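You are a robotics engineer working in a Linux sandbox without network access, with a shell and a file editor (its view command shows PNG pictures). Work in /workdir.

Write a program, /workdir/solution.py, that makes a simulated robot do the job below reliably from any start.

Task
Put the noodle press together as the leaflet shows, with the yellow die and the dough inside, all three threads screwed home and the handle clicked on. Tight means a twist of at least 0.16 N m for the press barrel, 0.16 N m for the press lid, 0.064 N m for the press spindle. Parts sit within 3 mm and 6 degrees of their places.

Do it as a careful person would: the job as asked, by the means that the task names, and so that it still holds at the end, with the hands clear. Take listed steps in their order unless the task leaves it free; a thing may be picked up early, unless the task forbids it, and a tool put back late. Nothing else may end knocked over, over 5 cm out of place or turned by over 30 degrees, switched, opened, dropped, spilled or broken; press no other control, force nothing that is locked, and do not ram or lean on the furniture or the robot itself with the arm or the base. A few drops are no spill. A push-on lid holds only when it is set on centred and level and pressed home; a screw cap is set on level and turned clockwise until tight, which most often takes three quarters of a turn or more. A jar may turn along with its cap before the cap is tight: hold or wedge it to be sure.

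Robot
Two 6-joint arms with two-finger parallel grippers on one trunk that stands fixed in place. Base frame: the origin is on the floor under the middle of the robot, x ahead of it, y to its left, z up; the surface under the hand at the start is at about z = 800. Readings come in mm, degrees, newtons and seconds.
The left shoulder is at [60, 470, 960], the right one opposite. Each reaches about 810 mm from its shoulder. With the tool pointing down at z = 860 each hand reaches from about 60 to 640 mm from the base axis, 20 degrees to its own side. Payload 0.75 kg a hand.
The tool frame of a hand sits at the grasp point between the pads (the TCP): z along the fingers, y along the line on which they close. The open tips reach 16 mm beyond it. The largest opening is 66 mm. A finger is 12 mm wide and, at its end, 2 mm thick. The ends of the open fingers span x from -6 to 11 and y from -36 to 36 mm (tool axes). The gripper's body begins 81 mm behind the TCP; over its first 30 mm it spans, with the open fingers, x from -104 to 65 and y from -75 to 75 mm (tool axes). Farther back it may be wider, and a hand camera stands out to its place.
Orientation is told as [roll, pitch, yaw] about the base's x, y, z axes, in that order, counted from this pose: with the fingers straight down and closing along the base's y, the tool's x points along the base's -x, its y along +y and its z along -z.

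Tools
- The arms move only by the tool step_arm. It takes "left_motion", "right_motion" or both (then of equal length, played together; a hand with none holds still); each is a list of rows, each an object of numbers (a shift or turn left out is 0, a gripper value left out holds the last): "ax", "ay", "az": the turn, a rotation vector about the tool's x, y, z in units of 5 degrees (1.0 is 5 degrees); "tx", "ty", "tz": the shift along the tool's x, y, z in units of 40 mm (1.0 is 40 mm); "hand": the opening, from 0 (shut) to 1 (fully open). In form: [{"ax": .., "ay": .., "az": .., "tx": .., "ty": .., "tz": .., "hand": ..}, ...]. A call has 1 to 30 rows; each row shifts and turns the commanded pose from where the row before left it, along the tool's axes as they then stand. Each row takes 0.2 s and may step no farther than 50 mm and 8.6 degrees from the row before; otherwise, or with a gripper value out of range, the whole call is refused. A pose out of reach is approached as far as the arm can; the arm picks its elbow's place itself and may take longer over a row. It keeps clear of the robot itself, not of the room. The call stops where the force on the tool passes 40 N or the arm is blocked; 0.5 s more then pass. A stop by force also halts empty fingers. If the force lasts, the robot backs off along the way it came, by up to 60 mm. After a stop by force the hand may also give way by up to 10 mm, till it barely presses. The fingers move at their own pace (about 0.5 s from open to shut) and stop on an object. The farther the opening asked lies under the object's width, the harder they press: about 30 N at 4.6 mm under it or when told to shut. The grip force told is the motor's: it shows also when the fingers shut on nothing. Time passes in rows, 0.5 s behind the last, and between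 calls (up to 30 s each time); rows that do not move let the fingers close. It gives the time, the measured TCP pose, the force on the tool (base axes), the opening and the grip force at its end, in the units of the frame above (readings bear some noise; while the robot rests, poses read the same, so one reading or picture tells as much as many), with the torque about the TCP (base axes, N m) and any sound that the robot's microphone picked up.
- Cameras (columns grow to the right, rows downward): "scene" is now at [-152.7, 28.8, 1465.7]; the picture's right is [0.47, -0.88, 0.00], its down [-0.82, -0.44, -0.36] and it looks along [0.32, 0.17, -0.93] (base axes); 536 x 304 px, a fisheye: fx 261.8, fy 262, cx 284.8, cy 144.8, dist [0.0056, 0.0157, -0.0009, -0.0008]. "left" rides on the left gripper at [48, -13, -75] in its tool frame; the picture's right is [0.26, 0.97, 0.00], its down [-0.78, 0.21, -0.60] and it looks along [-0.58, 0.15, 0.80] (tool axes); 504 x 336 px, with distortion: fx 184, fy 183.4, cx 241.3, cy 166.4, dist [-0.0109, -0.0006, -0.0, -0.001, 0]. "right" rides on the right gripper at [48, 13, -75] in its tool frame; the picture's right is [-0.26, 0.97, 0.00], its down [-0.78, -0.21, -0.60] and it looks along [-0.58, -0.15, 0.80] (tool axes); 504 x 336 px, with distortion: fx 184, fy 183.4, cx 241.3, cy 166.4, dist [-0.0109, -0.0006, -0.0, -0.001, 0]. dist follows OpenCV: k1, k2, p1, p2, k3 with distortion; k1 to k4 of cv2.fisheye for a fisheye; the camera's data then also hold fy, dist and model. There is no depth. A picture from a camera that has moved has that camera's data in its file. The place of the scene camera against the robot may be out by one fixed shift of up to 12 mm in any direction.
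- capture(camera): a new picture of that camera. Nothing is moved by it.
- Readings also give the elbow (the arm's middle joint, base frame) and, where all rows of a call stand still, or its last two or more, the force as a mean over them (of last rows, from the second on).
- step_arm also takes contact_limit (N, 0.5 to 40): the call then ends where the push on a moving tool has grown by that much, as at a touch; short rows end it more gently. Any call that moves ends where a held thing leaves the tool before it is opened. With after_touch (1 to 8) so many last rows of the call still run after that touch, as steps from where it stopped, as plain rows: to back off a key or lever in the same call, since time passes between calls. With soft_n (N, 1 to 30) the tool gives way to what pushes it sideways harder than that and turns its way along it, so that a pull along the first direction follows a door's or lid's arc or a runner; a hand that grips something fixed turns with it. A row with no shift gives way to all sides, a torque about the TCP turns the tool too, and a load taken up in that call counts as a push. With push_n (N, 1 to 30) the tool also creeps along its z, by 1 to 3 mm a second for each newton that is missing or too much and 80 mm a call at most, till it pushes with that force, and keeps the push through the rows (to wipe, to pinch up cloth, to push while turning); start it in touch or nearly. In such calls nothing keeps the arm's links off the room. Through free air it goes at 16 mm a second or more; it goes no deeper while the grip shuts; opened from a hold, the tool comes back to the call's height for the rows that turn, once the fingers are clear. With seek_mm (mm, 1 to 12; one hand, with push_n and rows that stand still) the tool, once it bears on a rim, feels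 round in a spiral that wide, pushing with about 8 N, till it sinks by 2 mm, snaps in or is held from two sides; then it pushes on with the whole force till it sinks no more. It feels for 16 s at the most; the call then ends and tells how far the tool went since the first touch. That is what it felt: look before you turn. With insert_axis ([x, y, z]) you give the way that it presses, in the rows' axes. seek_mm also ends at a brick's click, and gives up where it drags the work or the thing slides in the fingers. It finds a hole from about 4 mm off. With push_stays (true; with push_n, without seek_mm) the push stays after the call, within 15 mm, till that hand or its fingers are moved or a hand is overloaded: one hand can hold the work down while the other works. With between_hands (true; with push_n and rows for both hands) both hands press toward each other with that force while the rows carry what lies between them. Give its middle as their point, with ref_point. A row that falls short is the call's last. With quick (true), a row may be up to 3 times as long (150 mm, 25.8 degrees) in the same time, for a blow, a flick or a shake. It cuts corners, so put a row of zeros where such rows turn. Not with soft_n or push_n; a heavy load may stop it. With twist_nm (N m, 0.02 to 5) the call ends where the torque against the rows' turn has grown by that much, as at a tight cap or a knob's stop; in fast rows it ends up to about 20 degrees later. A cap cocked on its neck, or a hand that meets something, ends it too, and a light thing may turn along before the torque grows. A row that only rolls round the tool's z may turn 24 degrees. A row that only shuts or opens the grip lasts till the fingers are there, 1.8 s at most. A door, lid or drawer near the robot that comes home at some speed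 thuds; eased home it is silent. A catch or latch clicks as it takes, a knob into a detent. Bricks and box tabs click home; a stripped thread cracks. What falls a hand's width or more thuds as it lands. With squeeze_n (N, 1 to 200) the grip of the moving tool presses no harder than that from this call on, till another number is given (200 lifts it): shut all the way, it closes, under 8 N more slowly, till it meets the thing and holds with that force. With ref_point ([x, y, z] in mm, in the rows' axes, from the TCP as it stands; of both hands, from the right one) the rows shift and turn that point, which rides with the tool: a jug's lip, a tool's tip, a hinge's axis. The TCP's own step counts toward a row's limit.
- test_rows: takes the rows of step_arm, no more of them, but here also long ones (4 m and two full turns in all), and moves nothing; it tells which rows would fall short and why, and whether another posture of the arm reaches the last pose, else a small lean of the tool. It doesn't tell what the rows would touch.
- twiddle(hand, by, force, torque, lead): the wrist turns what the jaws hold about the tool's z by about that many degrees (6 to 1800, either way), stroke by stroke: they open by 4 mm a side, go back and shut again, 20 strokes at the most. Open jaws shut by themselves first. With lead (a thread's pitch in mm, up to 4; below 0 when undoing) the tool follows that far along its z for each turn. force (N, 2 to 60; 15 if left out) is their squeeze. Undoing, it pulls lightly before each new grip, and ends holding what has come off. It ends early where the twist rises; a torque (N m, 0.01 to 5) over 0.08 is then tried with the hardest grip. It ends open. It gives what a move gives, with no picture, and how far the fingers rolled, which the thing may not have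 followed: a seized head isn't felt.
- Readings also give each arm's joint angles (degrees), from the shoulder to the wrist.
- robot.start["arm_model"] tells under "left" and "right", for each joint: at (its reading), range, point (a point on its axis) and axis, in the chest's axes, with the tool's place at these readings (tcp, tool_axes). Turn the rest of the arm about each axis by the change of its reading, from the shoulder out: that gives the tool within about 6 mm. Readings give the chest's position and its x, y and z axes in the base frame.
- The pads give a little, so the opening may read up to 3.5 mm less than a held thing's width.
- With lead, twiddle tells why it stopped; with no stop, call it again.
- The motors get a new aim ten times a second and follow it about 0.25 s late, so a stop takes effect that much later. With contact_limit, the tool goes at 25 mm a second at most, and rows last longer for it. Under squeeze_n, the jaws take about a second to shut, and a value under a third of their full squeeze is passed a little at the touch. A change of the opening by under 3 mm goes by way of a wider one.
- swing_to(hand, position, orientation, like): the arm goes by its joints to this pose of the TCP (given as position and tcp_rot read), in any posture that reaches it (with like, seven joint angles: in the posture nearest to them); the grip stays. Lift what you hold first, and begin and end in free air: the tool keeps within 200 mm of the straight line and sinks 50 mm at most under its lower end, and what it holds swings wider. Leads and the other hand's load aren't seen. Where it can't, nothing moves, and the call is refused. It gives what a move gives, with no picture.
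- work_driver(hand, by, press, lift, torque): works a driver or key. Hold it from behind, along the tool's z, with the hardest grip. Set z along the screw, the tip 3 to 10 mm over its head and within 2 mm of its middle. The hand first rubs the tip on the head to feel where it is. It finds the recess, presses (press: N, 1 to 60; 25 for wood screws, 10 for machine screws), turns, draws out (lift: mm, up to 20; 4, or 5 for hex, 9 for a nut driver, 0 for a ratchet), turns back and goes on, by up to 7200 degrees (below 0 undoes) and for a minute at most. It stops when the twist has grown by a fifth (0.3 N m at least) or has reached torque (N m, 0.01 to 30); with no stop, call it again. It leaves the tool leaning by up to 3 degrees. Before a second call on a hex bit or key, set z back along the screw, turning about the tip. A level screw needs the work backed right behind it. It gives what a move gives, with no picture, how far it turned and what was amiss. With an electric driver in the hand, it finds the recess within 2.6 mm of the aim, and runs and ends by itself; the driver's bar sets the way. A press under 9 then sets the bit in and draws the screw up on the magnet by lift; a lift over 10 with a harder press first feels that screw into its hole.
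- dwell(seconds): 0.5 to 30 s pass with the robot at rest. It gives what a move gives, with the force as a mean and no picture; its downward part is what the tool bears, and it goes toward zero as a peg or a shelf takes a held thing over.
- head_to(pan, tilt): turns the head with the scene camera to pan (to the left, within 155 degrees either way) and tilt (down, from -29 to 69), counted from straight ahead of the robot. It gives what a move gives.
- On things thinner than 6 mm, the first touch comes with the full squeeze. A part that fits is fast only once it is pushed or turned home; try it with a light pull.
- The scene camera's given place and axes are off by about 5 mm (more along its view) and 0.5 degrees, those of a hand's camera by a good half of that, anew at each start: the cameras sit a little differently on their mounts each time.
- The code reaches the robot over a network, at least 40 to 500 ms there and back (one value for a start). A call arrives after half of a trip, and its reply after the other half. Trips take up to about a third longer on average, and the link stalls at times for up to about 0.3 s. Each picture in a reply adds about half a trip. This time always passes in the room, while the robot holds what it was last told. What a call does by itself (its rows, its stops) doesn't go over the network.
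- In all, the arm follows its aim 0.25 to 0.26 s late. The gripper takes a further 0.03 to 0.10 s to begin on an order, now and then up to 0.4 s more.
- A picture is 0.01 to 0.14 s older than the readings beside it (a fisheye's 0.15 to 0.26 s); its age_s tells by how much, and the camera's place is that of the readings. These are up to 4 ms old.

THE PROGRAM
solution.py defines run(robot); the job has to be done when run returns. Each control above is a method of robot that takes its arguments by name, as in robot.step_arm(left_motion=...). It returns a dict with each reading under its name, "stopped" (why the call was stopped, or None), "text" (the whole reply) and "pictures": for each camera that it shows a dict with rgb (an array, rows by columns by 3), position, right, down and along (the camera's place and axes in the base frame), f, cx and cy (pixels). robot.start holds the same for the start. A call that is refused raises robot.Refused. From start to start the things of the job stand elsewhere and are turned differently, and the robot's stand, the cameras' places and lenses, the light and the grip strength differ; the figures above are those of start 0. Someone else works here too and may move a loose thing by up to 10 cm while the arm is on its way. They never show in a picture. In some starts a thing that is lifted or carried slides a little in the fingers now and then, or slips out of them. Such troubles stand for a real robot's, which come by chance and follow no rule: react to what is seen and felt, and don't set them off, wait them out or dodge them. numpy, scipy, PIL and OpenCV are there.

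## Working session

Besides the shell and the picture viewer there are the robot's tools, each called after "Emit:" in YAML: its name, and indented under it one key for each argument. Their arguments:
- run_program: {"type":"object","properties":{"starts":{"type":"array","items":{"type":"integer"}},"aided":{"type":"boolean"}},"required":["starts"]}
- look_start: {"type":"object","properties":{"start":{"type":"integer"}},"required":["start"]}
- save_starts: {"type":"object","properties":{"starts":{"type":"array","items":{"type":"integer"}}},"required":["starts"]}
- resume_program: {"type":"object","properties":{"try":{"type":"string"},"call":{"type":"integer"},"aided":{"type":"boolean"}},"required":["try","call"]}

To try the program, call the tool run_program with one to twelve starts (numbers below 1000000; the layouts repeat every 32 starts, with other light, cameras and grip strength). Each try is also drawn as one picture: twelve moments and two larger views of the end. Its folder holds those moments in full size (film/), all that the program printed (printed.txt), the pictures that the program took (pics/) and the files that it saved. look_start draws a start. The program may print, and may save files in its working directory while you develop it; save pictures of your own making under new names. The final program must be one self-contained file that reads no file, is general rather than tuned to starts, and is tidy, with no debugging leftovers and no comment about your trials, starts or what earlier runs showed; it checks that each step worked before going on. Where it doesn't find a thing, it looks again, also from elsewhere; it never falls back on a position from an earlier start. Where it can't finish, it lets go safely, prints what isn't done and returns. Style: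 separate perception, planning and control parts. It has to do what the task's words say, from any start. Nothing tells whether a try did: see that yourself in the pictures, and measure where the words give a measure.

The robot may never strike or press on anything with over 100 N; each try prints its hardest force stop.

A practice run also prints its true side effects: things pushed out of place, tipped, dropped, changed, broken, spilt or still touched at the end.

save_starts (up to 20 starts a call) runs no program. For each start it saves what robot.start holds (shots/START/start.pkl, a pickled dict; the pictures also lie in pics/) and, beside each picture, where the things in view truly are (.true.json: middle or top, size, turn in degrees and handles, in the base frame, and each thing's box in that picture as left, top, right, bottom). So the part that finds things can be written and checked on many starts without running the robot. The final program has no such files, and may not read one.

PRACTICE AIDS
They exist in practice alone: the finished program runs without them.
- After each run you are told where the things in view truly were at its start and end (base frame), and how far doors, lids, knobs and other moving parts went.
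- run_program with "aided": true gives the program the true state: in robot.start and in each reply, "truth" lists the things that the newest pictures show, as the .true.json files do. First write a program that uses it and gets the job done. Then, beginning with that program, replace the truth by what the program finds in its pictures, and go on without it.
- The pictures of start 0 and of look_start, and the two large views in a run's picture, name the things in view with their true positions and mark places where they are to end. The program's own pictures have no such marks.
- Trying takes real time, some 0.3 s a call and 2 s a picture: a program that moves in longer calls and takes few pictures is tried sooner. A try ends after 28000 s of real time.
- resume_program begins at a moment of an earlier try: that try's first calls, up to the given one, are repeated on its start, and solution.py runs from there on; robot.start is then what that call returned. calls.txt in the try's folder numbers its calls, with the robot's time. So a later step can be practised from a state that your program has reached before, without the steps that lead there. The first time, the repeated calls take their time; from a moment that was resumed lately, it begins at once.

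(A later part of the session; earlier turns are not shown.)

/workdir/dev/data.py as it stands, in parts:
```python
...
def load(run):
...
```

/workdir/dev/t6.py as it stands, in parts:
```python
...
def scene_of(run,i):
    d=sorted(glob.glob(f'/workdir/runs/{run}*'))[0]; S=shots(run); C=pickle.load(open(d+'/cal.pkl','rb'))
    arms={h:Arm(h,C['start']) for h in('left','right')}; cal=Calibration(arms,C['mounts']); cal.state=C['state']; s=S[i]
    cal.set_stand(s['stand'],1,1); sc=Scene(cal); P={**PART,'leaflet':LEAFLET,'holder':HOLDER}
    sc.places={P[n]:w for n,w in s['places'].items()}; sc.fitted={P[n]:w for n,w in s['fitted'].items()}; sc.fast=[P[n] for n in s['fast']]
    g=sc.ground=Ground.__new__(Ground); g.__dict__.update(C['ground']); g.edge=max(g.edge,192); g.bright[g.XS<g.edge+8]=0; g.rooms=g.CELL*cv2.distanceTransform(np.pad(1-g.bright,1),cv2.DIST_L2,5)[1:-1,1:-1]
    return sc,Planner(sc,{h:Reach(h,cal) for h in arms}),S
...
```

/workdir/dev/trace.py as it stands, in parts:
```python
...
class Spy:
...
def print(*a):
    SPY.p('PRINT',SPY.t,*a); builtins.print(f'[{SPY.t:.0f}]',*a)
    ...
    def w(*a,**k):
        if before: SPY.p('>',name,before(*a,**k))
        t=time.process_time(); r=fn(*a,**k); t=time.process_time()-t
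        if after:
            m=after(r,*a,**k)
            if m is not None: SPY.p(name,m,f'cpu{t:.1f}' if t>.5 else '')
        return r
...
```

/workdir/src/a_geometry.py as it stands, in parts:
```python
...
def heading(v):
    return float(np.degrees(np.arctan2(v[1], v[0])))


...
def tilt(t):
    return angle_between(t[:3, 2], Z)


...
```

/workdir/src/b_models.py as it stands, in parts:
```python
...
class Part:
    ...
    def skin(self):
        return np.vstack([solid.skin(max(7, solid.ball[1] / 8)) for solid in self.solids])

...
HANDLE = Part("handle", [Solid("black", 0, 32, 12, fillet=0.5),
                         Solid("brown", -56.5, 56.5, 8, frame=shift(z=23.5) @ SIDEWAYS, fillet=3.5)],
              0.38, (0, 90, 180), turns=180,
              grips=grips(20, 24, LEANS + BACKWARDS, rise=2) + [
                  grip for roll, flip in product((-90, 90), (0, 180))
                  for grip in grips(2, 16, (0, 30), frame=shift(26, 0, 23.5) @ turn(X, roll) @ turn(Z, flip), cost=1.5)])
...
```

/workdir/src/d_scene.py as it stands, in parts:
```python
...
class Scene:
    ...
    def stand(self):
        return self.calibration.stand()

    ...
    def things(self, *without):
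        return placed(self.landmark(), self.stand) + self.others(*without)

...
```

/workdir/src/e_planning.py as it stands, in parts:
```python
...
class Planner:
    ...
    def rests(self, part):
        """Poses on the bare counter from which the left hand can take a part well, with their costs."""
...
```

```bash
cd /workdir && cat src/c_vision.py
```

```text
# ======================================================================================
# Perception: pictures and fitting models to them
# ======================================================================================

BORDER = 70
COMPASS = np.array([(np.cos(angle), np.sin(angle)) for angle in np.arange(12) * np.pi / 6])
SKEWS = [np.radians(np.cross(axis, np.eye(3))) for axis in (X, Y, Z)]


def blur(image, sigma):
    return cv2.GaussianBlur(image, (0, 0), sigma)


def sample(image, uv):
    """Bilinear values of an image at an array of pixel positions."""
    grid = np.ascontiguousarray(uv, np.float32).reshape(uv.shape[0], -1, 2)
    values = cv2.remap(image, grid, None, cv2.INTER_LINEAR, borderMode=cv2.BORDER_REPLICATE)
    return values.reshape(uv.shape[:-1] + image.shape[2:])


def told_pose(picture):
    """The camera's pose as the robot tells it."""
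    u, _, v = np.linalg.svd(np.array([picture["right"], picture["down"], picture["along"]]).T)
    return pose(picture["position"], u @ v)


class View:
    """A picture, the best estimate of its camera's pose, and the things that stand in front of the scene."""

    def __init__(self, picture, camera, screens=()):
        self.rgb = picture["rgb"]
        self.size = np.array(self.rgb.shape[1::-1])
        self.focal = np.array([picture["f"], picture.get("fy", picture["f"])])
        self.centre = np.array([picture["cx"], picture["cy"]])
        self.dist = np.array(picture["dist"], float)
        self.fisheye = picture["model"] == "fisheye"
        self.camera = camera
        self.screens = list(screens)

    @property
    def eye(self):
        return self.camera[:3, 3]

    def move(self, camera):
        """Corrects the camera's pose; what rides with the camera goes along."""
        self.screens = placed(self.screens, camera @ inv(self.camera))
        self.camera = camera

    def project(self, points):
        """Pixel positions of points in the base frame."""
        own = (np.asarray(points, float) - self.eye) @ self.camera[:3, :3]
        k = self.dist
        if self.fisheye:
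            across = np.maximum(np.hypot(own[..., 0], own[..., 1]), 1e-9)
            angle = np.arctan2(across, own[..., 2])
            bent = angle * np.polyval([k[3], k[2], k[1], k[0], 1], angle ** 2)
            return own[..., :2] * (bent / across)[..., None] * self.focal + self.centre
        x, y = np.moveaxis(np.clip(own[..., :2] / np.maximum(own[..., 2:], 1.0), -3, 3), -1, 0)
        square = x * x + y * y
        gain = 1 + square * (k[0] + square * (k[1] + square * k[4]))
        return np.stack([x * gain + 2 * k[2] * x * y + k[3] * (square + 2 * x * x),
                         y * gain + k[2] * (square + 2 * y * y) + 2 * k[3] * x * y], -1) * self.focal + self.centre

    def rays(self, uv):
        """Directions in the base frame along which the pixels look."""
        flat = (np.asarray(uv, float) - self.centre) / self.focal
        radius = np.maximum(np.linalg.norm(flat, axis=-1, keepdims=True), 1e-9)
        straight = radius
        for _ in range(4):
            straight = radius / (1 + self.dist[0] * straight ** 2 + self.dist[1] * straight ** 4)
        angle = straight if self.fisheye else np.arctan(straight)
        return np.concatenate([flat / radius * np.sin(angle), np.cos(angle)], -1) @ self.camera[:3, :3].T

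    def on_level(self, uv, height):
        rays = self.rays(uv)
        return self.eye + rays * (height - self.eye[2]) / np.minimum(rays[..., 2:], -1e-3)

    def shows(self, points, screens=()):
        """Which of the points are in the picture and not hidden."""
        uv = self.project(points)
        seen = ((points - self.eye) @ self.camera[:3, 2] > 15) & ((uv > 3) & (uv < self.size - 4)).all(1)
        for solid in self.screens + list(screens):
            seen &= solid.entry(self.eye, points, 0.8, hollow=True) > 1
        return seen

    @cached_property
    def lab(self):
        return blur(cv2.cvtColor(self.rgb.astype(np.float32) / 255, cv2.COLOR_RGB2Lab), 0.7)

    @cached_property
    def colours(self):
        """For each colour of the models, how well each pixel matches it. Most of a picture is grey."""
        red, green, blue = np.moveaxis(np.log(blur(self.rgb.astype(np.float32), 0.8) + 2), 2, 0)
        redness, warmth, light = red - green, (red + green) / 2 - blue, np.exp((red + green + blue) / 3)
        redness, warmth, light = redness - np.median(redness), warmth - np.median(warmth), light / np.percentile(light, 97)
        grey = ramp(np.hypot(redness, 0.8 * (warmth + 0.04)), 0.25, 0.1)
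        return {"yellow": ramp(warmth - 1.8 * np.abs(redness), 0.02, 0.25) * ramp(warmth, 0.25, 0.45) * ramp(redness, 0, 0.08),
                "red": ramp(redness, 0.25, 0.55) * ramp(warmth / np.maximum(redness, 0.1), 1.1, 0.8),
                "brown": ramp(redness, 0.12, 0.25) * ramp(redness, 0.9, 0.65) * ramp(warmth / np.maximum(redness, 0.1), 0.4, 0.65)
                * ramp(warmth / np.maximum(redness, 0.1), 2.0, 1.4),
                "beige": ramp(warmth + redness, 0.07, 0.15) * ramp(warmth + redness, 0.6, 0.4) * ramp(light, 0.2, 0.35),
                "white": ramp(np.hypot(redness, 0.8 * warmth), 0.35, 0.2) * ramp(light, 0.2, 0.4),
                "black": grey * (0.3 + 0.7 * ramp(light, 0.55, 0.3)) * ramp(warmth, 0.12, 0.02),
                "steel": (0.4 + 0.6 * grey) * (0.4 + 0.6 * ramp(light, 0.95, 0.75)) * (0.5 + 0.5 * ramp(light, 0.12, 0.25))}

    @cached_property
    def grain(self):
        return edge_directions(self.lab, 2.0)

    def covered(self, solids):
        """A mask of the pixels that those convex solids cover."""
        mask = np.zeros(self.rgb.shape[:2], np.float32)
        for solid in solids:
            points = solid.skin(12)
            points = points[(points - self.eye) @ self.camera[:3, 2] > 3]
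            if len(points) > 2:
                cv2.fillConvexPoly(mask, cv2.convexHull(self.project(points).round().astype(np.int32)), 1.0)
        return mask


def edge_directions(lab, faint):
    """Per pixel the cosine and sine of twice the edge normal's angle, scaled down where the edge is faint."""
    dx, dy = (cv2.Scharr(lab, cv2.CV_32F, *order) / 16 for order in ((1, 0), (0, 1)))
    xx, yy, xy = (blur((a * b).sum(2), 0.7) for a, b in ((dx, dx), (dy, dy), (dx, dy)))
    return np.stack([xx - yy, 2 * xy], -1) / (xx + yy + faint ** 2)[..., None]


def doubled(normals):
    return np.column_stack([normals[:, 0] ** 2 - normals[:, 1] ** 2, 2 * normals[:, 0] * normals[:, 1]])


@dataclass
class Outline:
    """Visible edge samples of a shape in a view."""
    points: np.ndarray      # in the shape's own frame
    uv: np.ndarray
    normals: np.ndarray     # in the picture, leading off the solid
    inside: np.ndarray      # index of the solid seen on the inner side
    outside: np.ndarray     # and on the outer side; -1 is the background
    share: float            # how much of the outline is in sight

    def __len__(self):
        return len(self.uv)

    @property
    def weights(self):
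        """Edges against the background count most, edges within the shape may well not show."""
        return np.where(self.outside < 0, 1.0, 0.4)


def outline(view, solids, where, screens=(), pixels=3.0, whole=False):
    """The shape's edges; with whole, also those that are hidden by other things or out of the picture."""
    eye = apply(inv(where), view.eye)
    spacing = pixels * max(norm(eye - solids[0].ball[0]), 70) / view.focal[0]
    edges = [np.concatenate(column) for column in zip(*(solid.edges(eye, spacing) for solid in solids))]
    facing = np.min([solid.entry(eye, edges[0], -0.15) for solid in solids], 0) > 0.999
    seen = facing if whole else facing & view.shows(apply(where, edges[0]), screens)
    points, tangents, outward, rounding = (column[seen] for column in edges)
    across = unit(np.cross(tangents, points - eye))
    across *= np.where((across * outward).sum(1) < 0, -1, 1)[:, None]
    across *= 0.7 * np.linalg.norm(points - eye, axis=1)[:, None] / view.focal[0]
    entries = np.array([solid.entry(eye, np.vstack([points - across, points + across])) for solid in solids])
    hit = np.where(np.isfinite(entries.min(0)), entries.argmin(0), -1)
    points = points + rounding
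    uv, along, off = view.project(apply(where, np.array([points, points + 0.1 * tangents, points + across])))
    normals = unit((along - uv)[:, ::-1] * [1, -1])
    normals *= np.where(((off - uv) * normals).sum(1) < 0, -1, 1)[:, None]
    return Outline(points, uv, normals, hit[:len(points)], hit[len(points):], seen.sum() / max(facing.sum(), 1))


def find_edges(view, uv, normals, sigma):
    """For each sample, the distance along its normal to the likeliest edge, and the faith in that edge."""
    steps = np.arange(-1, 1.001, 1 / np.ceil(max(7, 5 * sigma + 2))) * np.ceil(max(7, 5 * sigma + 2)) / 2
    profiles = sample(view.lab, uv[:, None] + normals[:, None] * steps[:, None])
    slope = np.linalg.norm(profiles[:, 2:] - profiles[:, :-2], axis=2)
    before, here, after = slope[:, :-2], slope[:, 1:-1], slope[:, 2:]
    peak = (here >= before) & (here > after)
    place = steps[2:-2] + peak * 0.25 * (before - after) / np.minimum(before - 2 * here + after, -1e-6)
    weight = peak * here ** 2.5 / (here ** 2 + 2.5 ** 2) * np.exp(-0.5 * (place / sigma) ** 2)
    total = weight.sum(1)
    return (weight * place).sum(1) / (total + 1e-9), total / (total + 0.5)


@dataclass
class Fit:
    pose: np.ndarray
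    score: float = 0.0      # how well the edges and the colours agree with the pictures, up to 1
    share: float = 0.0      # how much of the shape is in sight
    evidence: float = 0.0   # the length of the edges that were found, less those that were not
    information: np.ndarray = field(default_factory=lambda: np.zeros((6, 6)))

    @property
    def merit(self):
        """For choosing between postures at one place."""
        return self.score * self.evidence


def agreement(view, solids, line, strict):
    """How well a picture shows an outline (edges that run its way, the right colours inside): score and evidence.

    With strict, the outline also has to show on every side.
    """
    across = np.array([(sample(view.grain, line.uv + line.normals * step) * doubled(line.normals)).sum(1)
                       for step in (-0.6, 0, 0.6)]).max(0)
    colour = np.zeros(len(line))
    for index, solid in enumerate(solids):
        colour += (line.inside == index) * sample(view.colours[solid.colour], line.uv - 2.2 * line.normals)
    tint = np.sqrt(colour.sum() / max((line.inside >= 0).sum(), 1))
    sides = (line.normals @ COMPASS.T > 0.85) & (line.outside < 0)[:, None]
    weakest = np.min((across @ sides + 0.6) / (sides.sum(0) + 1.5))
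    closed = 0.6 + 0.4 * ramp(weakest, 0.0, 0.4) if strict else 1.0
    return max(np.average(across, weights=line.weights), 0) * tint * closed, (across - 0.3).sum() * tint


def refine(views, solids, guess, spread=(30, 30, 30, 8, 8, 8), sigmas=(4, 3, 2, 1.5, 1, 1, 0.8), screens=(), slack=0.0,
           strict=False):
    """Moves a shape till its edges lie on those in the views.

    spread tells how far the guess may be off, slack how far the other cameras may be off against the last.
    """
    prior = np.diag(1 / np.square(np.concatenate([spread, np.full(3 * len(views) - 3, max(slack, 1e-3))])))
    where, shifts = guess, np.zeros((len(views), 3))
    information, lines = 0 * prior, []
    for sigma in sigmas:
        lines = [(k, view, outline(view, solids, where @ pose(shifts[k]), screens)) for k, view in enumerate(views)]
        lines = [(k, view, line) for k, view, line in lines if len(line) >= 8]
        if not lines:
            return Fit(guess)
        for _ in range(2):
            information, pull = 0 * prior, np.zeros(len(prior))
            for k, view, line in lines:
                moves = [0 * line.points + axis for axis in (X, Y, Z)] + [line.points @ skew for skew in SKEWS]
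                moved = view.project(apply(where, line.points + shifts[k] + 0.01 * np.array(moves + [0 * line.points])))
                line.uv = moved[-1]
                pixels = 0.8 + (sigma - 0.8) * np.clip(view.focal[0] / norm(apply(where, solids[0].ball[0]) - view.eye), 0.4, 2)
                error, faith = find_edges(view, line.uv, line.normals, pixels)
                jacobian = np.zeros((len(line), len(prior) + 3))
                jacobian[:, :6] = ((moved[:-1] - line.uv) * line.normals).sum(2).T / 0.01
                jacobian[:, 6 + 3 * k:9 + 3 * k] = jacobian[:, :3]
                jacobian = jacobian[:, :-3]
                weight = faith * np.where(line.inside == line.outside, 0.4, 1) / (1.5 * pixels) ** 2
                information += jacobian.T @ (jacobian * weight[:, None])
                pull += jacobian.T @ (weight * error)
            back = np.concatenate([offset(where, guess), -shifts[:-1].ravel()])
            step = np.linalg.solve(information + prior, pull + prior @ back)
            where = nudge(where, step[:6])
            shifts[:-1] += step[6:].reshape(-1, 3)
    shares = [line.share for _, _, line in lines]
    scores, evidence = np.array([agreement(view, solids, line, strict) for _, view, line in lines]).T
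    return Fit(where, np.average(scores, weights=shares), max(shares), evidence.sum(), information[:6, :6])


def likelihood(where):
    """Things mostly stand the right way up."""
    return 1.0 - 0.08 * ramp(tilt(where), 35, 60) - 0.12 * ramp(tilt(where), 100, 130)


def search(view, part, centres, reach, screens=()):
    """Tries the part's postures at all places within reach of the centres; gives fits, the best first."""
    distance = np.median([norm(centre - view.eye) for centre in centres])
    scale = min(1.0, distance / view.focal[0] / 2.4)
    clear = 1 - view.covered(view.screens + list(screens))

    def shrunk(image):
        small = cv2.resize(image, None, fx=scale, fy=scale, interpolation=cv2.INTER_AREA)
        return cv2.copyMakeBorder(small, *[BORDER] * 4, cv2.BORDER_CONSTANT, value=0)

    def small(uv):
        return np.round((uv + 0.5) * scale - 0.5 + BORDER).astype(int)

    lab = cv2.resize(view.lab, None, fx=scale, fy=scale, interpolation=cv2.INTER_AREA)
    grain = cv2.copyMakeBorder(edge_directions(lab, 2.0), *[BORDER] * 4, cv2.BORDER_CONSTANT, value=0)
    maps = [grain @ np.float32(direction) * shrunk(clear) for direction in COMPASS]
    maps = np.array(maps + [shrunk(view.colours[solid.colour] * clear) for solid in part.solids])
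    found = []
    for centre in centres:
        corners = small(view.project(centre + reach * np.array([X + Y, X - Y, Y - X, -X - Y]) + Z * part.height / 3))
        low, high = np.maximum(corners.min(0), BORDER), np.minimum(corners.max(0), np.array(maps.shape[:0:-1]) - BORDER)
        if (high - low).min() < 2 or maps[12:, low[1] - 6:high[1] + 6, low[0] - 6:high[0] + 6].max((1, 2)).min() < 0.4:
            continue
        windows = np.lib.stride_tricks.sliding_window_view(maps, tuple(high - low)[::-1], axis=(1, 2))
        limit = np.array(windows.shape[2:0:-1]) - 1
        for posture in part.postures:
            where = pose(centre) @ posture
            line = outline(view, part.solids, where, pixels=2 / scale, whole=True)
            middle = view.project(part.middle(where))
            on, inner = (np.clip(small(uv) - small(middle) + low, 0, limit)
                         for uv in (line.uv, line.uv - line.normals * 1.3 / scale))
            bins = np.round(np.arctan2(line.normals[:, 1], line.normals[:, 0]) * 12 / np.pi).astype(int) % 12
            edges = np.tensordot(np.float32(line.weights / line.weights.sum()), windows[bins, on[:, 1], on[:, 0]], 1)
            votes = edges * windows[12 + line.inside[::2].clip(0), inner[::2, 1], inner[::2, 0]].mean(0)
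            peak = np.array(np.unravel_index(votes.argmax(), votes.shape)[::-1]) + low
            place = view.on_level(middle + (peak - small(middle)) / scale, part.middle(where)[2])
            found.append(Fit(pose(place - part.middle(where)) @ where, votes.max() * likelihood(where)))
    return sorted(found, key=lambda fit: -fit.score)


def distinct(part, fits, count, per_place):
    """The first fits that differ from each other, with no more than per_place at one place."""
    kept = []
    for fit in fits:
        near = [other for other in kept if norm(part.middle(other.pose) - part.middle(fit.pose)) < 22]
        if len(near) < per_place and all(angle_between(other.pose[:3, 2], fit.pose[:3, 2]) > 14 for other in near):
            kept.append(fit)
            if len(kept) == count:
                break
    return kept


def examine(part, views, centre, reach, screens=(), slack=1.5, guesses=()):
    """The best fit of the part near a place, in any posture, as judged by all the views."""
    found = [fit.pose for view in views[-2:] for fit in distinct(part, search(view, part, [centre], reach, screens), 4, 3)]
    fits = [refine(views, part.solids, where, (10, 10, 10, 12, 12, 12), (5, 3, 2, 1.5, 1, 0.8), screens, slack, strict=True)
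            for where in found + list(guesses)]
    return max(fits, key=lambda fit: fit.merit * likelihood(fit.pose), default=Fit(pose(centre)))


def witnesses(part, where, views, screens, count=3):
    """The views that show a part best and from different sides, the best last."""
    middle, points = part.middle(where), apply(where, part.skin[::len(part.skin) // 20 + 1])
    costs = {view: abs(norm(view.eye - middle) - 220) / 150 + 6 * (1 - share)
             for view in views if (share := view.shows(points, screens).mean()) > 0.6}
    chosen = []
    while costs and len(chosen) < count:
        best = min(costs, key=costs.get)
        chosen.insert(0, best)
        costs = {view: cost + 2 * ramp(angle_between(view.eye - middle, best.eye - middle), 30, 0)
                 for view, cost in costs.items() if view is not best}
    return chosen


def thread_on_top(views, barrel, screens=()):
    """Above zero if the barrel's upper end shows the rings of the thread and its lower end the lengthwise knurl."""
    angles = np.arange(40) * np.pi / 20
    ring = np.column_stack([np.cos(angles), np.sin(angles)]) * BARREL.solids[0].radius
    vote = 0.0
    for view, (sign, heights) in product(views, ((1, range(87, 97)), (-1, range(4, 14)))):
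        points = apply(barrel, [(x, y, z) for x, y in ring for z in heights])
        outward = unit(np.repeat(ring, len(heights), 0)) @ barrel[:3, :2].T
        seen = view.shows(points, screens) & ((outward * unit(view.eye - points)).sum(1) > 0.5)
        if seen.sum() > 20:
            uv = view.project(points[seen])
            along = unit(view.project(points[seen] + 0.1 * barrel[:3, 2]) - uv)
            vote += sign * (sample(view.grain, uv) * doubled(along)).sum(1).mean()
    return vote


def fit_mount(shots, nominal):
    """How the camera sits on its mount, from (picture, opening) pairs: the step and its information."""
    prior = np.diag(1 / np.square(Calibration.ARM_SPREAD[8:]))
    views = [(View(picture, nominal), opening) for picture, opening in shots]
    points = np.vstack([np.linspace(a, b, count) for a, b, count in FINGER_EDGES])
    tangents = np.vstack([np.tile(unit(np.subtract(b, a)), (count, 1)) for a, b, count in FINGER_EDGES])
    step = np.zeros(6)
    for sigma in (6, 6, 5, 4, 4, 3, 3, 2, 2, 1.5, 1, 1, 0.8):
        information, pull = np.zeros((6, 6)), np.zeros(6)
        for view, opening in views:
            for side in ([1, 1, 1], [1, -1, 1]):
                edge = (points + Y * opening / 2) * side
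                moved = []
                for change in np.vstack([0.01 * np.eye(6), np.zeros(6)]):
                    view.camera = nudge(nominal, step + change)
                    moved.append(view.project(edge))
                uv = moved.pop()
                normals = unit((view.project(edge + 0.1 * tangents * side) - uv)[:, ::-1] * [1, -1])
                error, faith = find_edges(view, uv, normals, sigma)
                jacobian = ((np.array(moved) - uv) * normals).sum(2).T / 0.01
                weight = (faith / (1.5 * sigma)) ** 2
                information += jacobian.T @ (jacobian * weight[:, None])
                pull += jacobian.T @ (weight * error)
        step = step + np.linalg.solve(information + prior, pull - prior @ step)
    return step, information


def search_stand(view, solids, guess, reach):
    """Slides the stand's outline over the picture's red patches, up to reach pixels from the guess."""
    red = blur(ramp(view.lab[..., 1], 12, 22), 1.5)
    steps = np.arange(-reach, reach + 1, 2)
    slides = np.stack(np.meshgrid(steps, steps), -1).reshape(-1, 2)
    middle = apply(guess, 70 * Z)
    colours = np.array([solid.colour == "red" for solid in solids] + [False], float)
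    best = (-1.0, guess)
    for twist in (0, -4, 4):
        for nearer in (0, -0.06, 0.06):
            trial = pose((view.eye - middle) * nearer) @ guess @ turn(Z, twist)
            line = outline(view, solids, trial, pixels=6)
            sign = colours[line.inside] - colours[line.outside]
            if np.count_nonzero(sign) < 10:
                continue
            uv, normals = line.uv[sign != 0, None] + slides, line.normals[sign != 0, None]
            votes = ((sample(red, uv - 2 * normals) - sample(red, uv + 2 * normals)) * sign[sign != 0, None]).mean(0)
            if votes.max() > best[0]:
                towards = view.rays(view.project(middle) + slides[votes.argmax()])
                about_eye = pose(view.eye, swing(middle - view.eye, towards)) @ pose(-view.eye)
                best = (votes.max(), about_eye @ trial)
    return best[1]


class Calibration:
    """Learns where the hands and their cameras truly are, and where the stand is, from views of the stand.

    It is an iterated Kalman filter. Per arm it holds six joint offsets, the give of the shoulder and
    the elbow, and the camera's seat on its mount; for the stand it holds x, y and the turn.
    """
    ARM_MEAN = [0] * 6 + [0.1, 0.33] + [0] * 6
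    ARM_SPREAD = [1.5, 1.5, 1.5, 3, 3, 3, 0.08, 0.2, 1.8, 1.8, 4, 0.3, 0.3, 0.3]
    SLOTS = {"left": slice(0, 14), "right": slice(14, 28)}
    NOISE = np.diag(np.square([0.4, 0.4, 0.4, 0.25, 0.25, 0.2]))
    SOCKET = shift(z=80)

    def __init__(self, arms, mounts):
        self.arms, self.mounts = arms, mounts
        self.state = np.array(self.ARM_MEAN * 2 + [0] * 3, float)
        self.covariance = np.diag(np.square(self.ARM_SPREAD * 2 + [1] * 3))

    def errors(self, side, q, state=None):
        own = (self.state if state is None else state)[self.SLOTS[side]]
        return own[:6] + np.concatenate([[0], own[6:8] * self.arms[side].loads(q), [0, 0, 0]])

    def tool(self, side, q, state=None):
        return self.arms[side].forward(q + self.errors(side, q, state))

    def mount(self, side, state=None):
        return nudge(self.mounts[side], (self.state if state is None else state)[self.SLOTS[side]][8:])

    def camera(self, side, q, state=None):
        return self.tool(side, q, state) @ self.mount(side, state)

    def joints(self, side, tool):
        """The readings at which the tool is truly at that pose, or None."""
        true = self.arms[side].inverse(tool)
        return None if true is None else true - self.errors(side, true - self.errors(side, true))

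    def stand(self, state=None):
        x, y, yaw = (self.state if state is None else state)[28:]
        return pose((x, y, COUNTER), rot(Z * yaw))

    def set_mount(self, side, step, information):
        slots = np.arange(len(self.state))[self.SLOTS[side]][8:]
        self.state[slots] = step
        self.covariance[slots, :] = self.covariance[:, slots] = 0
        self.covariance[np.ix_(slots, slots)] = (np.linalg.inv(information + np.diag(1 / np.square(self.ARM_SPREAD[8:])))
                                                 + np.diag(np.square([0.3, 0.3, 0.5, 0, 0, 0])))

    def set_stand(self, where, spread, turned):
        self.state[28:] = [where[0, 3], where[1, 3], heading(where[:3, 0])]
        self.covariance[28:, :] = self.covariance[:, 28:] = 0
        self.loosen_stand(spread, turned)

    def loosen_arm(self, side, share):
        slots = np.arange(len(self.state))[self.SLOTS[side]][:8]
        self.covariance[slots, slots] += np.square(share * np.array(self.ARM_SPREAD[:8]))

    def loosen_stand(self, spread, turned):
        self.covariance[28:, 28:] += np.diag(np.square([spread, spread, turned]))

    def observe(self, side, q, seen, information):
        """Takes in the stand's pose as seen from a hand's camera; False if it does not agree with the rest."""
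        def miss(state):
            return offset(seen @ self.SOCKET, inv(self.camera(side, q, state)) @ self.stand(state) @ self.SOCKET)

        lever = np.eye(6)
        lever[0, 4], lever[1, 3] = np.radians(self.SOCKET[2, 3]), -np.radians(self.SOCKET[2, 3])
        noise = self.NOISE + lever @ np.linalg.inv(information + 1e-4 * np.eye(6)) @ lever.T
        state = self.state
        for _ in range(3):
            residual = miss(state)
            jacobian = np.array([miss(state + 0.01 * step) - residual for step in np.eye(len(state))]).T / 0.01
            innovation = -residual + jacobian @ (state - self.state)
            expected = np.linalg.inv(jacobian @ self.covariance @ jacobian.T + noise)
            gain = self.covariance @ jacobian.T @ expected
            state = self.state + gain @ innovation
        if innovation @ expected @ innovation > 40:
            return False
        self.state, self.covariance = state, self.covariance - gain @ jacobian @ self.covariance
        return True
```

```bash
cd /workdir && cat dev/trace.py dev/t6.py dev/lg.sh dev/sh.py dev/ed.py dev/build.py
```

```text
# ---- development tracing ----
import pickle,time,os,traceback,builtins
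np.set_printoptions(precision=1,suppress=True,linewidth=200)
NAMES={'noodle press stand':'stand','yellow noodle die':'die','dough log':'dough','press piston':'piston','press barrel':'barrel','press lid':'lid','press spindle':'spindle','press handle':'handle'}
SPY=None
class Spy:
    def __init__(s,robot):
        s._r=robot; s.start=robot.start; s.Refused=robot.Refused; s.f=open('log.txt','w',buffering=1); s.n=0; s.truth={}; s._note(robot.start); s.shots=[]; s.t=0; s.job=None; s.depth=0
    def _note(s,rep):
        for t in rep.get('truth') or []: s.truth[NAMES.get(t['name'],t['name'])]=t
    def p(s,*a): builtins.print(*a,file=s.f)
    def __getattr__(s,name):
        fn=getattr(s._r,name)
        def call(**kw):
            rep=fn(**kw); s._note(rep); s.t=rep.get('t',s.t)
            if name!='test_rows': s.n+=1
            side=kw.get('hand') or ('left' if 'left_motion' in kw else 'right' if 'right_motion' in kw else 'left' if name=='dwell' else None)
            opts={k[:7]:(len(v) if k.endswith('motion') else np.round(v,2).tolist() if isinstance(v,(list,float)) else v) for k,v in kw.items()}
            if name=='twiddle' or 'push_n' in kw: open('texts.txt','a').write(f"#{s.n} {rep['text'][:1500]}\n")
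            if side and name!='test_rows':
                ex={k:v for k,v in rep.items() if not k.startswith(('left_','right_','chest','head','left j','right j','stops so','stopped in')) and k not in('text','t','stopped','pictures','truth')}
                s.p(f'  #{s.n}',rep['t'],name[:4],opts,rep[side+'_position'],rep[side+'_tcp_rot'],'F',rep[side+'_ft_force'],'T',rep[side+'_ft_torque'],'o',rep[side+'_opening'],rep[side+'_finger_force'],rep['stopped'] or '',ex or '')
            elif name=='capture': s.p(f'  #{s.n} capture',kw['camera'],len(s.shots)); s.shots.append(dict(n=s.n,cam=kw['camera'],pic=rep['pictures'][kw['camera']],truth=rep.get('truth'),fits=[]))
            else: s.p(f'  #{s.n}',name,opts)
            return rep
        return call
def print(*a):
    SPY.p('PRINT',SPY.t,*a); builtins.print(f'[{SPY.t:.0f}]',*a)
def TR(part):
    t=SPY.truth.get(part.name)
    return f"T{np.array(t['centre']).astype(int)} t{t['tilt']:.0f} y{t['yaw']:.0f} z{t['foot_top_z'][0]-800:.0f}" if t else ''
def PS(part,w): return f"{part.middle(w)} t{tilt(w):.0f}"
def wrapm(owner,name,after=None,before=None):
    fn=owner[name] if isinstance(owner,dict) else getattr(owner,name)
    def w(*a,**k):
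        if before: SPY.p('>',name,before(*a,**k))
        t=time.process_time(); r=fn(*a,**k); t=time.process_time()-t
        if after:
            m=after(r,*a,**k)
            if m is not None: SPY.p(name,m,f'cpu{t:.1f}' if t>.5 else '')
        return r
    if isinstance(owner,dict): owner[name]=w
    else: setattr(owner,name,w)
def keep(name,solids,w,view=None):
    shot=getattr(view,'shot',None) or SPY.shots[-1]
    shot['fits'].append((name,solids,inv(view.camera)@w))
def _look(r,h):
    r.shot=SPY.shots[-1]; r.shot.update(camera=r.camera,q=h.q,opening=h.opening,tool=h.tool,load=h.load and (h.load.part.name,h.load.pose),places={p.name:w for p,w in SPY.job.scene.places.items()},fitted={p.name:w for p,w in SPY.job.scene.fitted.items()},fast=[p.name for p in SPY.job.scene.fast],stand=SPY.job.scene.stand)
def G(g): return 'none' if g is None else f"{g.side} w{g.grip.width} lean{tilt(g.grip.tool@DOWN):.0f} tool-tilt{tilt(g.tool@DOWN):.0f} hd{heading(g.tool[:3,2]):.0f}"
def _ex(r,part,views,centre,reach,*a,**k):
    if reach==30: return
    for v in views: keep(part.name,part.solids,r.pose,v)
    return f"{part.name} r{reach} s{r.score:.2f} {PS(part,r.pose)} {TR(part)}"
def _refine(r,views,solids,*a,**k):
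    who=sys._getframe(2).f_code.co_name
    if who=='pick':
        keep('pick',solids,r.pose,views[-1]); return f"pick n{len(views)} s{r.score:.2f} sh{r.share:.2f} d{offset(a[0],r.pose)}"
import sys
g_=globals()
wrapm(Hand,'look',_look)
wrapm(g_,'examine',_ex)
wrapm(g_,'refine',_refine)
wrapm(g_,'refit_held',lambda r,v,part,tool,held,*a:(keep('held',part.solids,tool@r.pose,v),f"{part.name} s{r.score:.2f} sh{r.share:.2f} d{offset(held,r.pose)} {PS(part,tool@r.pose)} {TR(part)}")[1])
wrapm(g_,'find_large',lambda r,v,part,*a:f"{part.name} s{r.score:.2f} {r.pose[:3,3]} y{heading(r.pose[:3,0]):.0f}")
wrapm(Scene,'find',lambda r,s,part,*v:f"{part.name} s{r.score:.2f} {PS(part,r.pose)} {TR(part)}")
wrapm(Scene,'find_press',lambda r,s,v,c:(keep('press',s.landmark(),r.pose,v),f"s{r.score:.2f} sh{r.share:.2f} d{offset(s.stand@shift(z=80),r.pose@shift(z=80))} at{s.stand[:2,3]} y{heading(s.stand[:3,0]):.1f} {TR(STAND)}")[1])
wrapm(Scene,'find_on_press',lambda r,s,step,v,seat:(keep('on',step.part.solids,seat@r.pose,v),f"{step.part.name} s{r.score:.2f} sh{r.share:.2f} {r.pose[:3,3]} t{tilt(r.pose):.1f} {TR(step.part)}")[1])
wrapm(Calibration,'observe',lambda r,*a:None if r else 'REJECTED')
wrapm(Ground,'__init__',lambda r,s,*a:f"edge {s.edge}")
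wrapm(Reach,'route',lambda r,*a,**k:'NO ROUTE' if r is None else f'{len(r)}' if len(r)>1 else None)
wrapm(Planner,'direct',lambda r,*a:f"{r[0]:.2f} {G(r[1])}")
wrapm(Planner,'relay',lambda r,*a:f"{r[0]:.2f} {G(r[1])}")
wrapm(Planner,'turning',lambda r,*a:f"{r[0]:.2f} {G(r[1])}")
wrapm(Planner,'dragging',lambda r,s,g:None if s.site_cost(s.scene.stand[:3,3])<1 else f"now {s.site_cost(s.scene.stand[:3,3]):.2f} "+('stay' if r is None else f"by {r[1]} {s.site_cost(s.scene.stand[:3,3]+r[1]):.2f} {G(r[0])}"))
wrapm(Planner,'lowest_level',lambda r,*a:f"{r}")
wrapm(Hand,'approach',lambda r,h,goal:f"{r} {offset(goal,h.tool)}")
wrapm(Job,'lower',lambda r,j,h,w,free,end,*a:f"(to {end:.0f}) rel{(inv(w)@h.tool@h.load.pose)[:3,3]}")
wrapm(Job,'sight',lambda r,j,h,*a,**k:f"rel{(inv(r)@h.tool@h.load.pose)[:3,3]} t{tilt(inv(r)@h.tool@h.load.pose):.1f}" if h.load else None)
for n_ in ('carry_out','set_on','screw','click'): wrapm(Job,n_,before=lambda j,step,*a:f"{step.part.name} t={SPY.t} cpu={time.process_time():.0f}")
for n_ in ('put_down','recover','release'): wrapm(Job,n_,before=lambda *a:'')
_init=Job.__init__
def _init2(j,robot): _init(j,robot); SPY.job=j
Job.__init__=_init2
_run=run
def run(robot):
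    global SPY
    SPY=Spy(robot)
    try: _run(SPY)
    except Exception: SPY.p(traceback.format_exc()); raise
    finally:
        SPY.p('END t',SPY.t,'cpu',time.process_time())
        for s in SPY.shots: s['fits']=[(n,[dict(so.__dict__) for so in sol],w) for n,sol,w in s['fits']]
        pickle.dump(SPY.shots,open('shots.pkl','wb'))
        if SPY.job:
            c=SPY.job.calibration; pickle.dump(dict(state=c.state,cov=c.covariance,mounts=c.mounts,truth=SPY.truth,start={k:v for k,v in robot.start.items() if k!='pictures'},ground=SPY.job.scene.ground and SPY.job.scene.ground.__dict__),open('cal.pkl','wb'))
from sh import *
def scene_of(run,i):
    d=sorted(glob.glob(f'/workdir/runs/{run}*'))[0]; S=shots(run); C=pickle.load(open(d+'/cal.pkl','rb'))
    arms={h:Arm(h,C['start']) for h in('left','right')}; cal=Calibration(arms,C['mounts']); cal.state=C['state']; s=S[i]
    cal.set_stand(s['stand'],1,1); sc=Scene(cal); P={**PART,'leaflet':LEAFLET,'holder':HOLDER}
    sc.places={P[n]:w for n,w in s['places'].items()}; sc.fitted={P[n]:w for n,w in s['fitted'].items()}; sc.fast=[P[n] for n in s['fast']]
    g=sc.ground=Ground.__new__(Ground); g.__dict__.update(C['ground']); g.edge=max(g.edge,192); g.bright[g.XS<g.edge+8]=0; g.rooms=g.CELL*cv2.distanceTransform(np.pad(1-g.bright,1),cv2.DIST_L2,5)[1:-1,1:-1]
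    return sc,Planner(sc,{h:Reach(h,cal) for h in arms}),S
def G(g): return 'none' if g is None else f"{g.side} w{g.grip.width} lean{tilt(g.grip.tool@DOWN):.0f} tool-tilt{tilt(g.tool@DOWN):.0f} hd{heading(g.tool[:3,2]):.0f}"
if __name__=='__main__':
    for r in('023_start12','023_start14','023_start17'):
        sc,pl,S=scene_of(r,21)
        for h in(STAND,BARREL):
            t=time.process_time(); p=pl.dragging(h); print(r,sc.stand[:2,3],pl.site_cost(sc.stand[:3,3]),p and (G(p[0]),p[1],pl.site_cost(sc.stand[:3,3]+p[1])),time.process_time()-t)
    sc,pl,S=scene_of('023_start13',84); t=time.process_time(); c,g=pl.relay(HANDLE); print(c,G(g),time.process_time()-t)
    c,w=pl.putting_down(g.side,HANDLE,g.grip.tool,24,pl.rests(HANDLE)); print(c,w[:3,3],tilt(w),heading(w[:3,0])); sc.places[HANDLE]=w; c,g=pl.direct(STEPS[-1]); print(c,G(g))
#!/bin/bash
# lg.sh RUN_PREFIX [width]: the log without plain moves and captures
d=$(ls -d /workdir/runs/${1}* | head -1)
grep -v "step {'[a-z_]*': [0-9]*} .* o [0-9.]* [0-9.]*  $\|head_to\| dwel " $d/log.txt | awk '/ capture /{c=$4; next} {if(c!=""){printf "@%s ",c; c=""} print}' | sed -e "s/'left_mo'/L/; s/'right_m'/R/; s/; the commanded pose [a-z ,']*//g; s/stopped in row \([0-9]*\) ([a-z]* hand)/STOP\1/; s/the force on the tool changed by as much as was asked/touch/; s/the twist at the wrist rose to the torque asked for/TWIST/; s/insert_: \[[^]]*\]//; s/'//g; s/, / /g; s/\.0\b//g; s/\. / /g; s/\.\]/]/g; s/  */ /g; s/\[ /[/g; s/ \]/]/g; s/-0 /0 /g" | cut -c1-${2:-220}
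"""sh.py RUN i j k ... [raw] [z=half_mm]: shots with their fits -> dev/m.png"""
from lib import *
def unp(d):
    s=Solid.__new__(Solid); s.__dict__.update(d); return s
def shots(run): return pickle.load(open(sorted(glob.glob(f'/workdir/runs/{run}*'))[0]+'/shots.pkl','rb'))
def vw(s):
    if 'camera' not in s: return View(s['pic'],told_pose(s['pic']))
    return View(s['pic'],s['camera'],placed(fingers(s['opening']),s['tool']))
if __name__=='__main__':
    S=shots(sys.argv[1]); ims=[]; idx=[int(a) for a in sys.argv[2:] if a.lstrip('-').isdigit()]
    zoom=[float(a[2:]) for a in sys.argv if a.startswith('z=')]
    for i in idx:
        s=S[i]; v=vw(s); sc=1.25 if len(idx)>1 else 2.4
        M=np.array([[sc,0,sc/2-.5],[0,sc,sc/2-.5]]); size=(int(v.size[0]*sc),int(v.size[1]*sc))
        if zoom and s['fits']:
            n,sol,w=s['fits'][-1 if 'first' not in sys.argv else 0]; sol=[unp(d) for d in sol]
            c=apply(v.camera@w,np.mean([x.ball[0] for x in sol],0)); uv=v.project(c); k=200/(zoom[0]*v.focal[0]/norm(c-v.eye))
            M=np.array([[k,0,200-k*uv[0]],[0,k,200-k*uv[1]]]); size=(400,400)
        im=cv2.warpAffine((255*(v.rgb/255.)**.7).astype(np.uint8),M,size,flags=cv2.INTER_CUBIC)
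        if 'raw' not in sys.argv:
            for n,sol,w in s['fits']:
                l=outline(v,[unp(d) for d in sol],v.camera@w)
                for u,t in l.uv@M[:,:2].T+M[:,2]: cv2.circle(im,(int(u*16),int(t*16)),10,(0,255,255) if n=='press' else (0,255,0),-1,cv2.LINE_AA,4)
        cv2.putText(im,str(i),(4,16),0,.55,(255,255,0),1); ims.append(im)
    tile(ims,3 if zoom else 2 if len(ims)>1 else 1)
import glob
def sub(old,new,count=1):
    hits=[f for f in glob.glob('/workdir/src/*.py')+['/workdir/dev/trace.py'] if old in open(f).read()]
    assert len(hits)==1,(hits,old)
    s=open(hits[0]).read(); assert s.count(old)==count,(s.count(old),old)
    open(hits[0],'w').write(s.replace(old,new))
def between(a,b,new):
    hits=[f for f in glob.glob('/workdir/src/*.py') if a in open(f).read()]
    assert len(hits)==1,(hits,a)
    s=open(hits[0]).read(); assert s.count(a)==1,a; i=s.index(a); j=s.index(b,i) if b else len(s)
    open(hits[0],'w').write(s[:i]+new+s[j:])
"""build.py [final]: writes solution.py; without 'final' the tracing tail is added"""
import glob,sys
s=''.join(open(f).read() for f in sorted(glob.glob('/workdir/src/*.py')))
if 'final' not in sys.argv: s+='\n\n'+open('/workdir/dev/trace.py').read()
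open('/workdir/solution.py','w').write(s); print(len(s.splitlines()),'lines')
```

```bash
cd /workdir/dev && export OMP_NUM_THREADS=1 && cat > t7.py <<'E'
from t6 import *
sc,pl,S=scene_of('023_start13',84)
print(sc.ground.edge, sc.stand[:3,3], heading(sc.stand[:3,0]), {p.name:(w[:3,3].round(),round(tilt(w))) for p,w in sc.places.items()})
r=pl.rests(HANDLE); print(r)
im=np.dstack([sc.ground.bright*255]*3).astype(np.uint8)
for c,s in r: cv2.circle(im,(int((s[1]+520)/4),int((s[0]-132)/4)),2,(255,0,0),-1)
for so in sc.things():
    for p in so.skin(10): cv2.circle(im,(int((p[1]+520)/4),int((p[0]-132)/4)),0,(0,200,0),-1)
cv2.imwrite('m.png',cv2.resize(im[::-1,::-1,::-1],None,fx=3,fy=3,interpolation=0))
E
python3 t7.py; ls /workdir/runs | tail -8; ls /workdir/start0/pics
```

```text
192 [342.03 193.09 800.  ] 7.0415290280326746 {'leaflet': (array([530., 532., 808.]), 1), 'handle': (array([ 280., -180.,  809.]), 0), 'holder': (array([240.,  55., 803.]), 6)}
[(np.float64(1.5866642564161693), array([330., 600., 800.])), (np.float64(1.7080472552340777), array([298., 632., 800.])), (np.float64(2.0803914319442938), array([266., 600., 800.]))]
021_start5
022_start13
022_start3
022_start6
023_start12
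023_start13
023_start14
023_start17
000_left.json
000_left.png
000_right.json
000_right.png
000_scene.json
000_scene.png
```

View /workdir/dev/m.png

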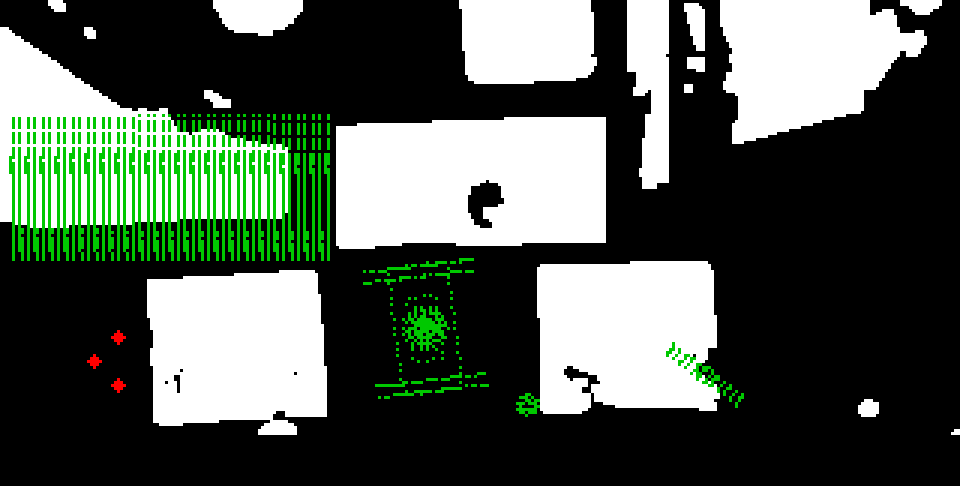

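```bash
cd /workdir/dev && export OMP_NUM_THREADS=1 && python3 sh.py 023_start13 2 5 6 84 raw; grep -n "holder\|HOLDER" ../runs/02[23]*/log.txt | cut -c1-150; python3 - <<'E'
import pickle
C=pickle.load(open('/workdir/runs/023_start13/cal.pkl','rb'))
for k,v in C['truth'].items(): print(k,{a:b for a,b in v.items() if a not in('name','box')})
E
```

```text
../runs/022_start13/log.txt:69:find holder s0.52 [ 220.3 -198.9  825.3] t5  cpu2.1
../runs/022_start3/log.txt:70:find holder s0.49 [310.8 -33.6 822.7] t1  cpu0.7
../runs/022_start6/log.txt:69:find holder s0.61 [373.1  -1.4 828.7] t1  
../runs/023_start12/log.txt:69:find holder s0.62 [ 373.3 -102.7  827.9] t0  
../runs/023_start13/log.txt:68:find holder s0.31 [239.8  56.2 817.8] t6  cpu1.3
../runs/023_start14/log.txt:69:find holder s0.65 [450.1 -96.  828.4] t2  
../runs/023_start17/log.txt:68:find holder s0.45 [274.1 -96.3 819.8] t13  
stand {'centre': [343.0, 189.0, 841.0], 'size': [170.0, 144.0, 82.0], 'yaw': 6.0, 'tilt': 0, 'foot_top_z': [800.0, 882.0]}
die {'centre': [343.0, 188.0, 884.0], 'size': [44.0, 44.0, 16.0], 'yaw': -83.0, 'tilt': 0, 'foot_top_z': [876.0, 892.0]}
dough {'centre': [341.0, 189.0, 917.0], 'size': [41.0, 41.0, 50.0], 'yaw': 50.0, 'tilt': 0, 'foot_top_z': [892.0, 942.0]}
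piston {'centre': [343.0, 188.0, 954.0], 'size': [44.0, 44.0, 24.0], 'yaw': -157.0, 'tilt': 0, 'foot_top_z': [942.0, 966.0]}
barrel {'centre': [343.0, 189.0, 920.0], 'size': [52.0, 52.0, 100.0], 'yaw': 90.0, 'tilt': 0, 'foot_top_z': [870.0, 970.0]}
lid {'centre': [343.0, 189.0, 974.0], 'size': [60.0, 60.0, 31.0], 'yaw': 76.0, 'tilt': 0, 'foot_top_z': [958.0, 989.0]}
spindle {'centre': [343.0, 189.0, 1013.0], 'size': [26.0, 26.0, 92.0], 'yaw': -143.0, 'tilt': 0, 'foot_top_z': [967.0, 1059.0]}
handle {'centre': [193.0, -55.0, 816.0], 'size': [113.0, 24.0, 32.0], 'yaw': 80.0, 'tilt': 0, 'foot_top_z': [800.0, 832.0]}
blue noodle die {'centre': [277.0, 360.0, 818.0], 'size': [44.0, 44.0, 16.0], 'yaw': -87.0, 'tilt': 0, 'foot_top_z': [810.0, 826.0]}
carton flap {'centre': [702.0, -490.0, 824.0], 'handles': [[702.0, -491.0, 806.0]], 'moves': 'turns', 'axis': [-0.55, 0.83, 0.0], 'pivot': [702.0, -490.0, 853.0], 'now': 0.0, 'shut_open': [0.0, 170.0]}
white draining board {'centre': [319.0, 437.0, 805.0], 'size': [230.0, 190.0, 10.0], 'yaw': -87.0, 'tilt': 0, 'foot_top_z': [800.0, 810.0]}
full tissue pack {'centre': [661.0, -296.0, 836.0], 'corners': [[745.0, -367.0, 802.0], [704.0, -195.0, 802.0], [577.0, -225.0, 870.0], [618.0, -397.0, 802.0]], 'top_z': 872.0}
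green noodle die {'centre': [270.0, 510.0, 818.0], 'size': [44.0, 44.0, 16.0], 'yaw': -87.0, 'tilt': 0, 'foot_top_z': [810.0, 826.0]}
noodle press leaflet {'centre': [540.0, 535.0, 933.0], 'size': [420.0, 193.0, 265.0], 'yaw': -90.0, 'tilt': 0, 'foot_top_z': [800.0, 1065.0]}
food bag carton {'centre': [780.0, -439.0, 826.0], 'size': [184.0, 64.0, 53.0], 'yaw': -147.0, 'tilt': 0, 'foot_top_z': [800.0, 853.0]}
large folded baking paper sheet {'centre': [535.0, 123.0, 800.0], 'corners': [[624.0, -55.0, 800.0], [617.0, 305.0, 800.0], [452.0, 302.0, 800.0], [459.0, -58.0, 800.0]], 'top_z': 801.0, 'own_corners': [[459.0, -58.0, 800.0], [459.0, -58.0, 800.0], [452.0, 302.0, 800.0], [452.0, 302.0, 800.0]], 'lies_open': 0.52}
unwrapped baking paper roll {'centre': [665.0, -115.0, 825.0], 'size': [360.0, 51.0, 51.0], 'yaw': 0.0, 'tilt': 0, 'foot_top_z': [800.0, 851.0]}
kettle switch {'centre': [653.0, 333.0, 838.0], 'handles': [[649.0, 330.0, 842.0]], 'moves': 'turns', 'axis': [0.5, -0.87, 0.0], 'pivot': [687.0, 352.0, 838.0], 'now': 0.0, 'shut_open': [0.0, 14.0]}
kitchen scale tare button {'centre': [677.0, -9.0, 819.0], 'handles': [[677.0, -9.0, 821.0]], 'moves': 'slides', 'axis': [0.0, 0.0, -1.0], 'now': -0.0, 'shut_open': [0.0, 2.0]}
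kettle lid {'centre': [751.0, 385.0, 1015.0], 'handles': [[750.0, 401.0, 1038.0]], 'moves': 'turns', 'axis': [1.0, 0.0, 0.0], 'pivot': [750.0, 326.0, 1015.0], 'now': -0.0, 'shut_open': [0.0, 82.0]}
kitchen scale {'centre': [760.0, 50.0, 809.0], 'size': [170.0, 220.0, 18.0], 'yaw': -87.0, 'tilt': 0, 'foot_top_z': [800.0, 818.0]}
kettle {'centre': [750.0, 357.0, 914.0], 'size': [219.0, 156.0, 196.0], 'yaw': -90.0, 'tilt': 0, 'foot_top_z': [816.0, 1012.0], 'handles': [[750.0, 263.0, 929.0]]}
kettle base {'centre': [750.0, 388.0, 811.0], 'size': [179.0, 179.0, 23.0], 'yaw': -90.0, 'tilt': 0, 'foot_top_z': [800.0, 823.0]}
dish cloth {'centre': [99.0, 875.0, 811.0], 'corners': [[149.0, 788.0, 803.0], [205.0, 972.0, 801.0], [18.0, 929.0, 811.0], [64.0, 801.0, 809.0]], 'top_z': 838.0, 'own_corners': [[46.0, 909.0, 801.0], [31.0, 841.0, 803.0], [126.0, 764.0, 803.0], [205.0, 972.0, 801.0]], 'lies_open': 0.51}
```

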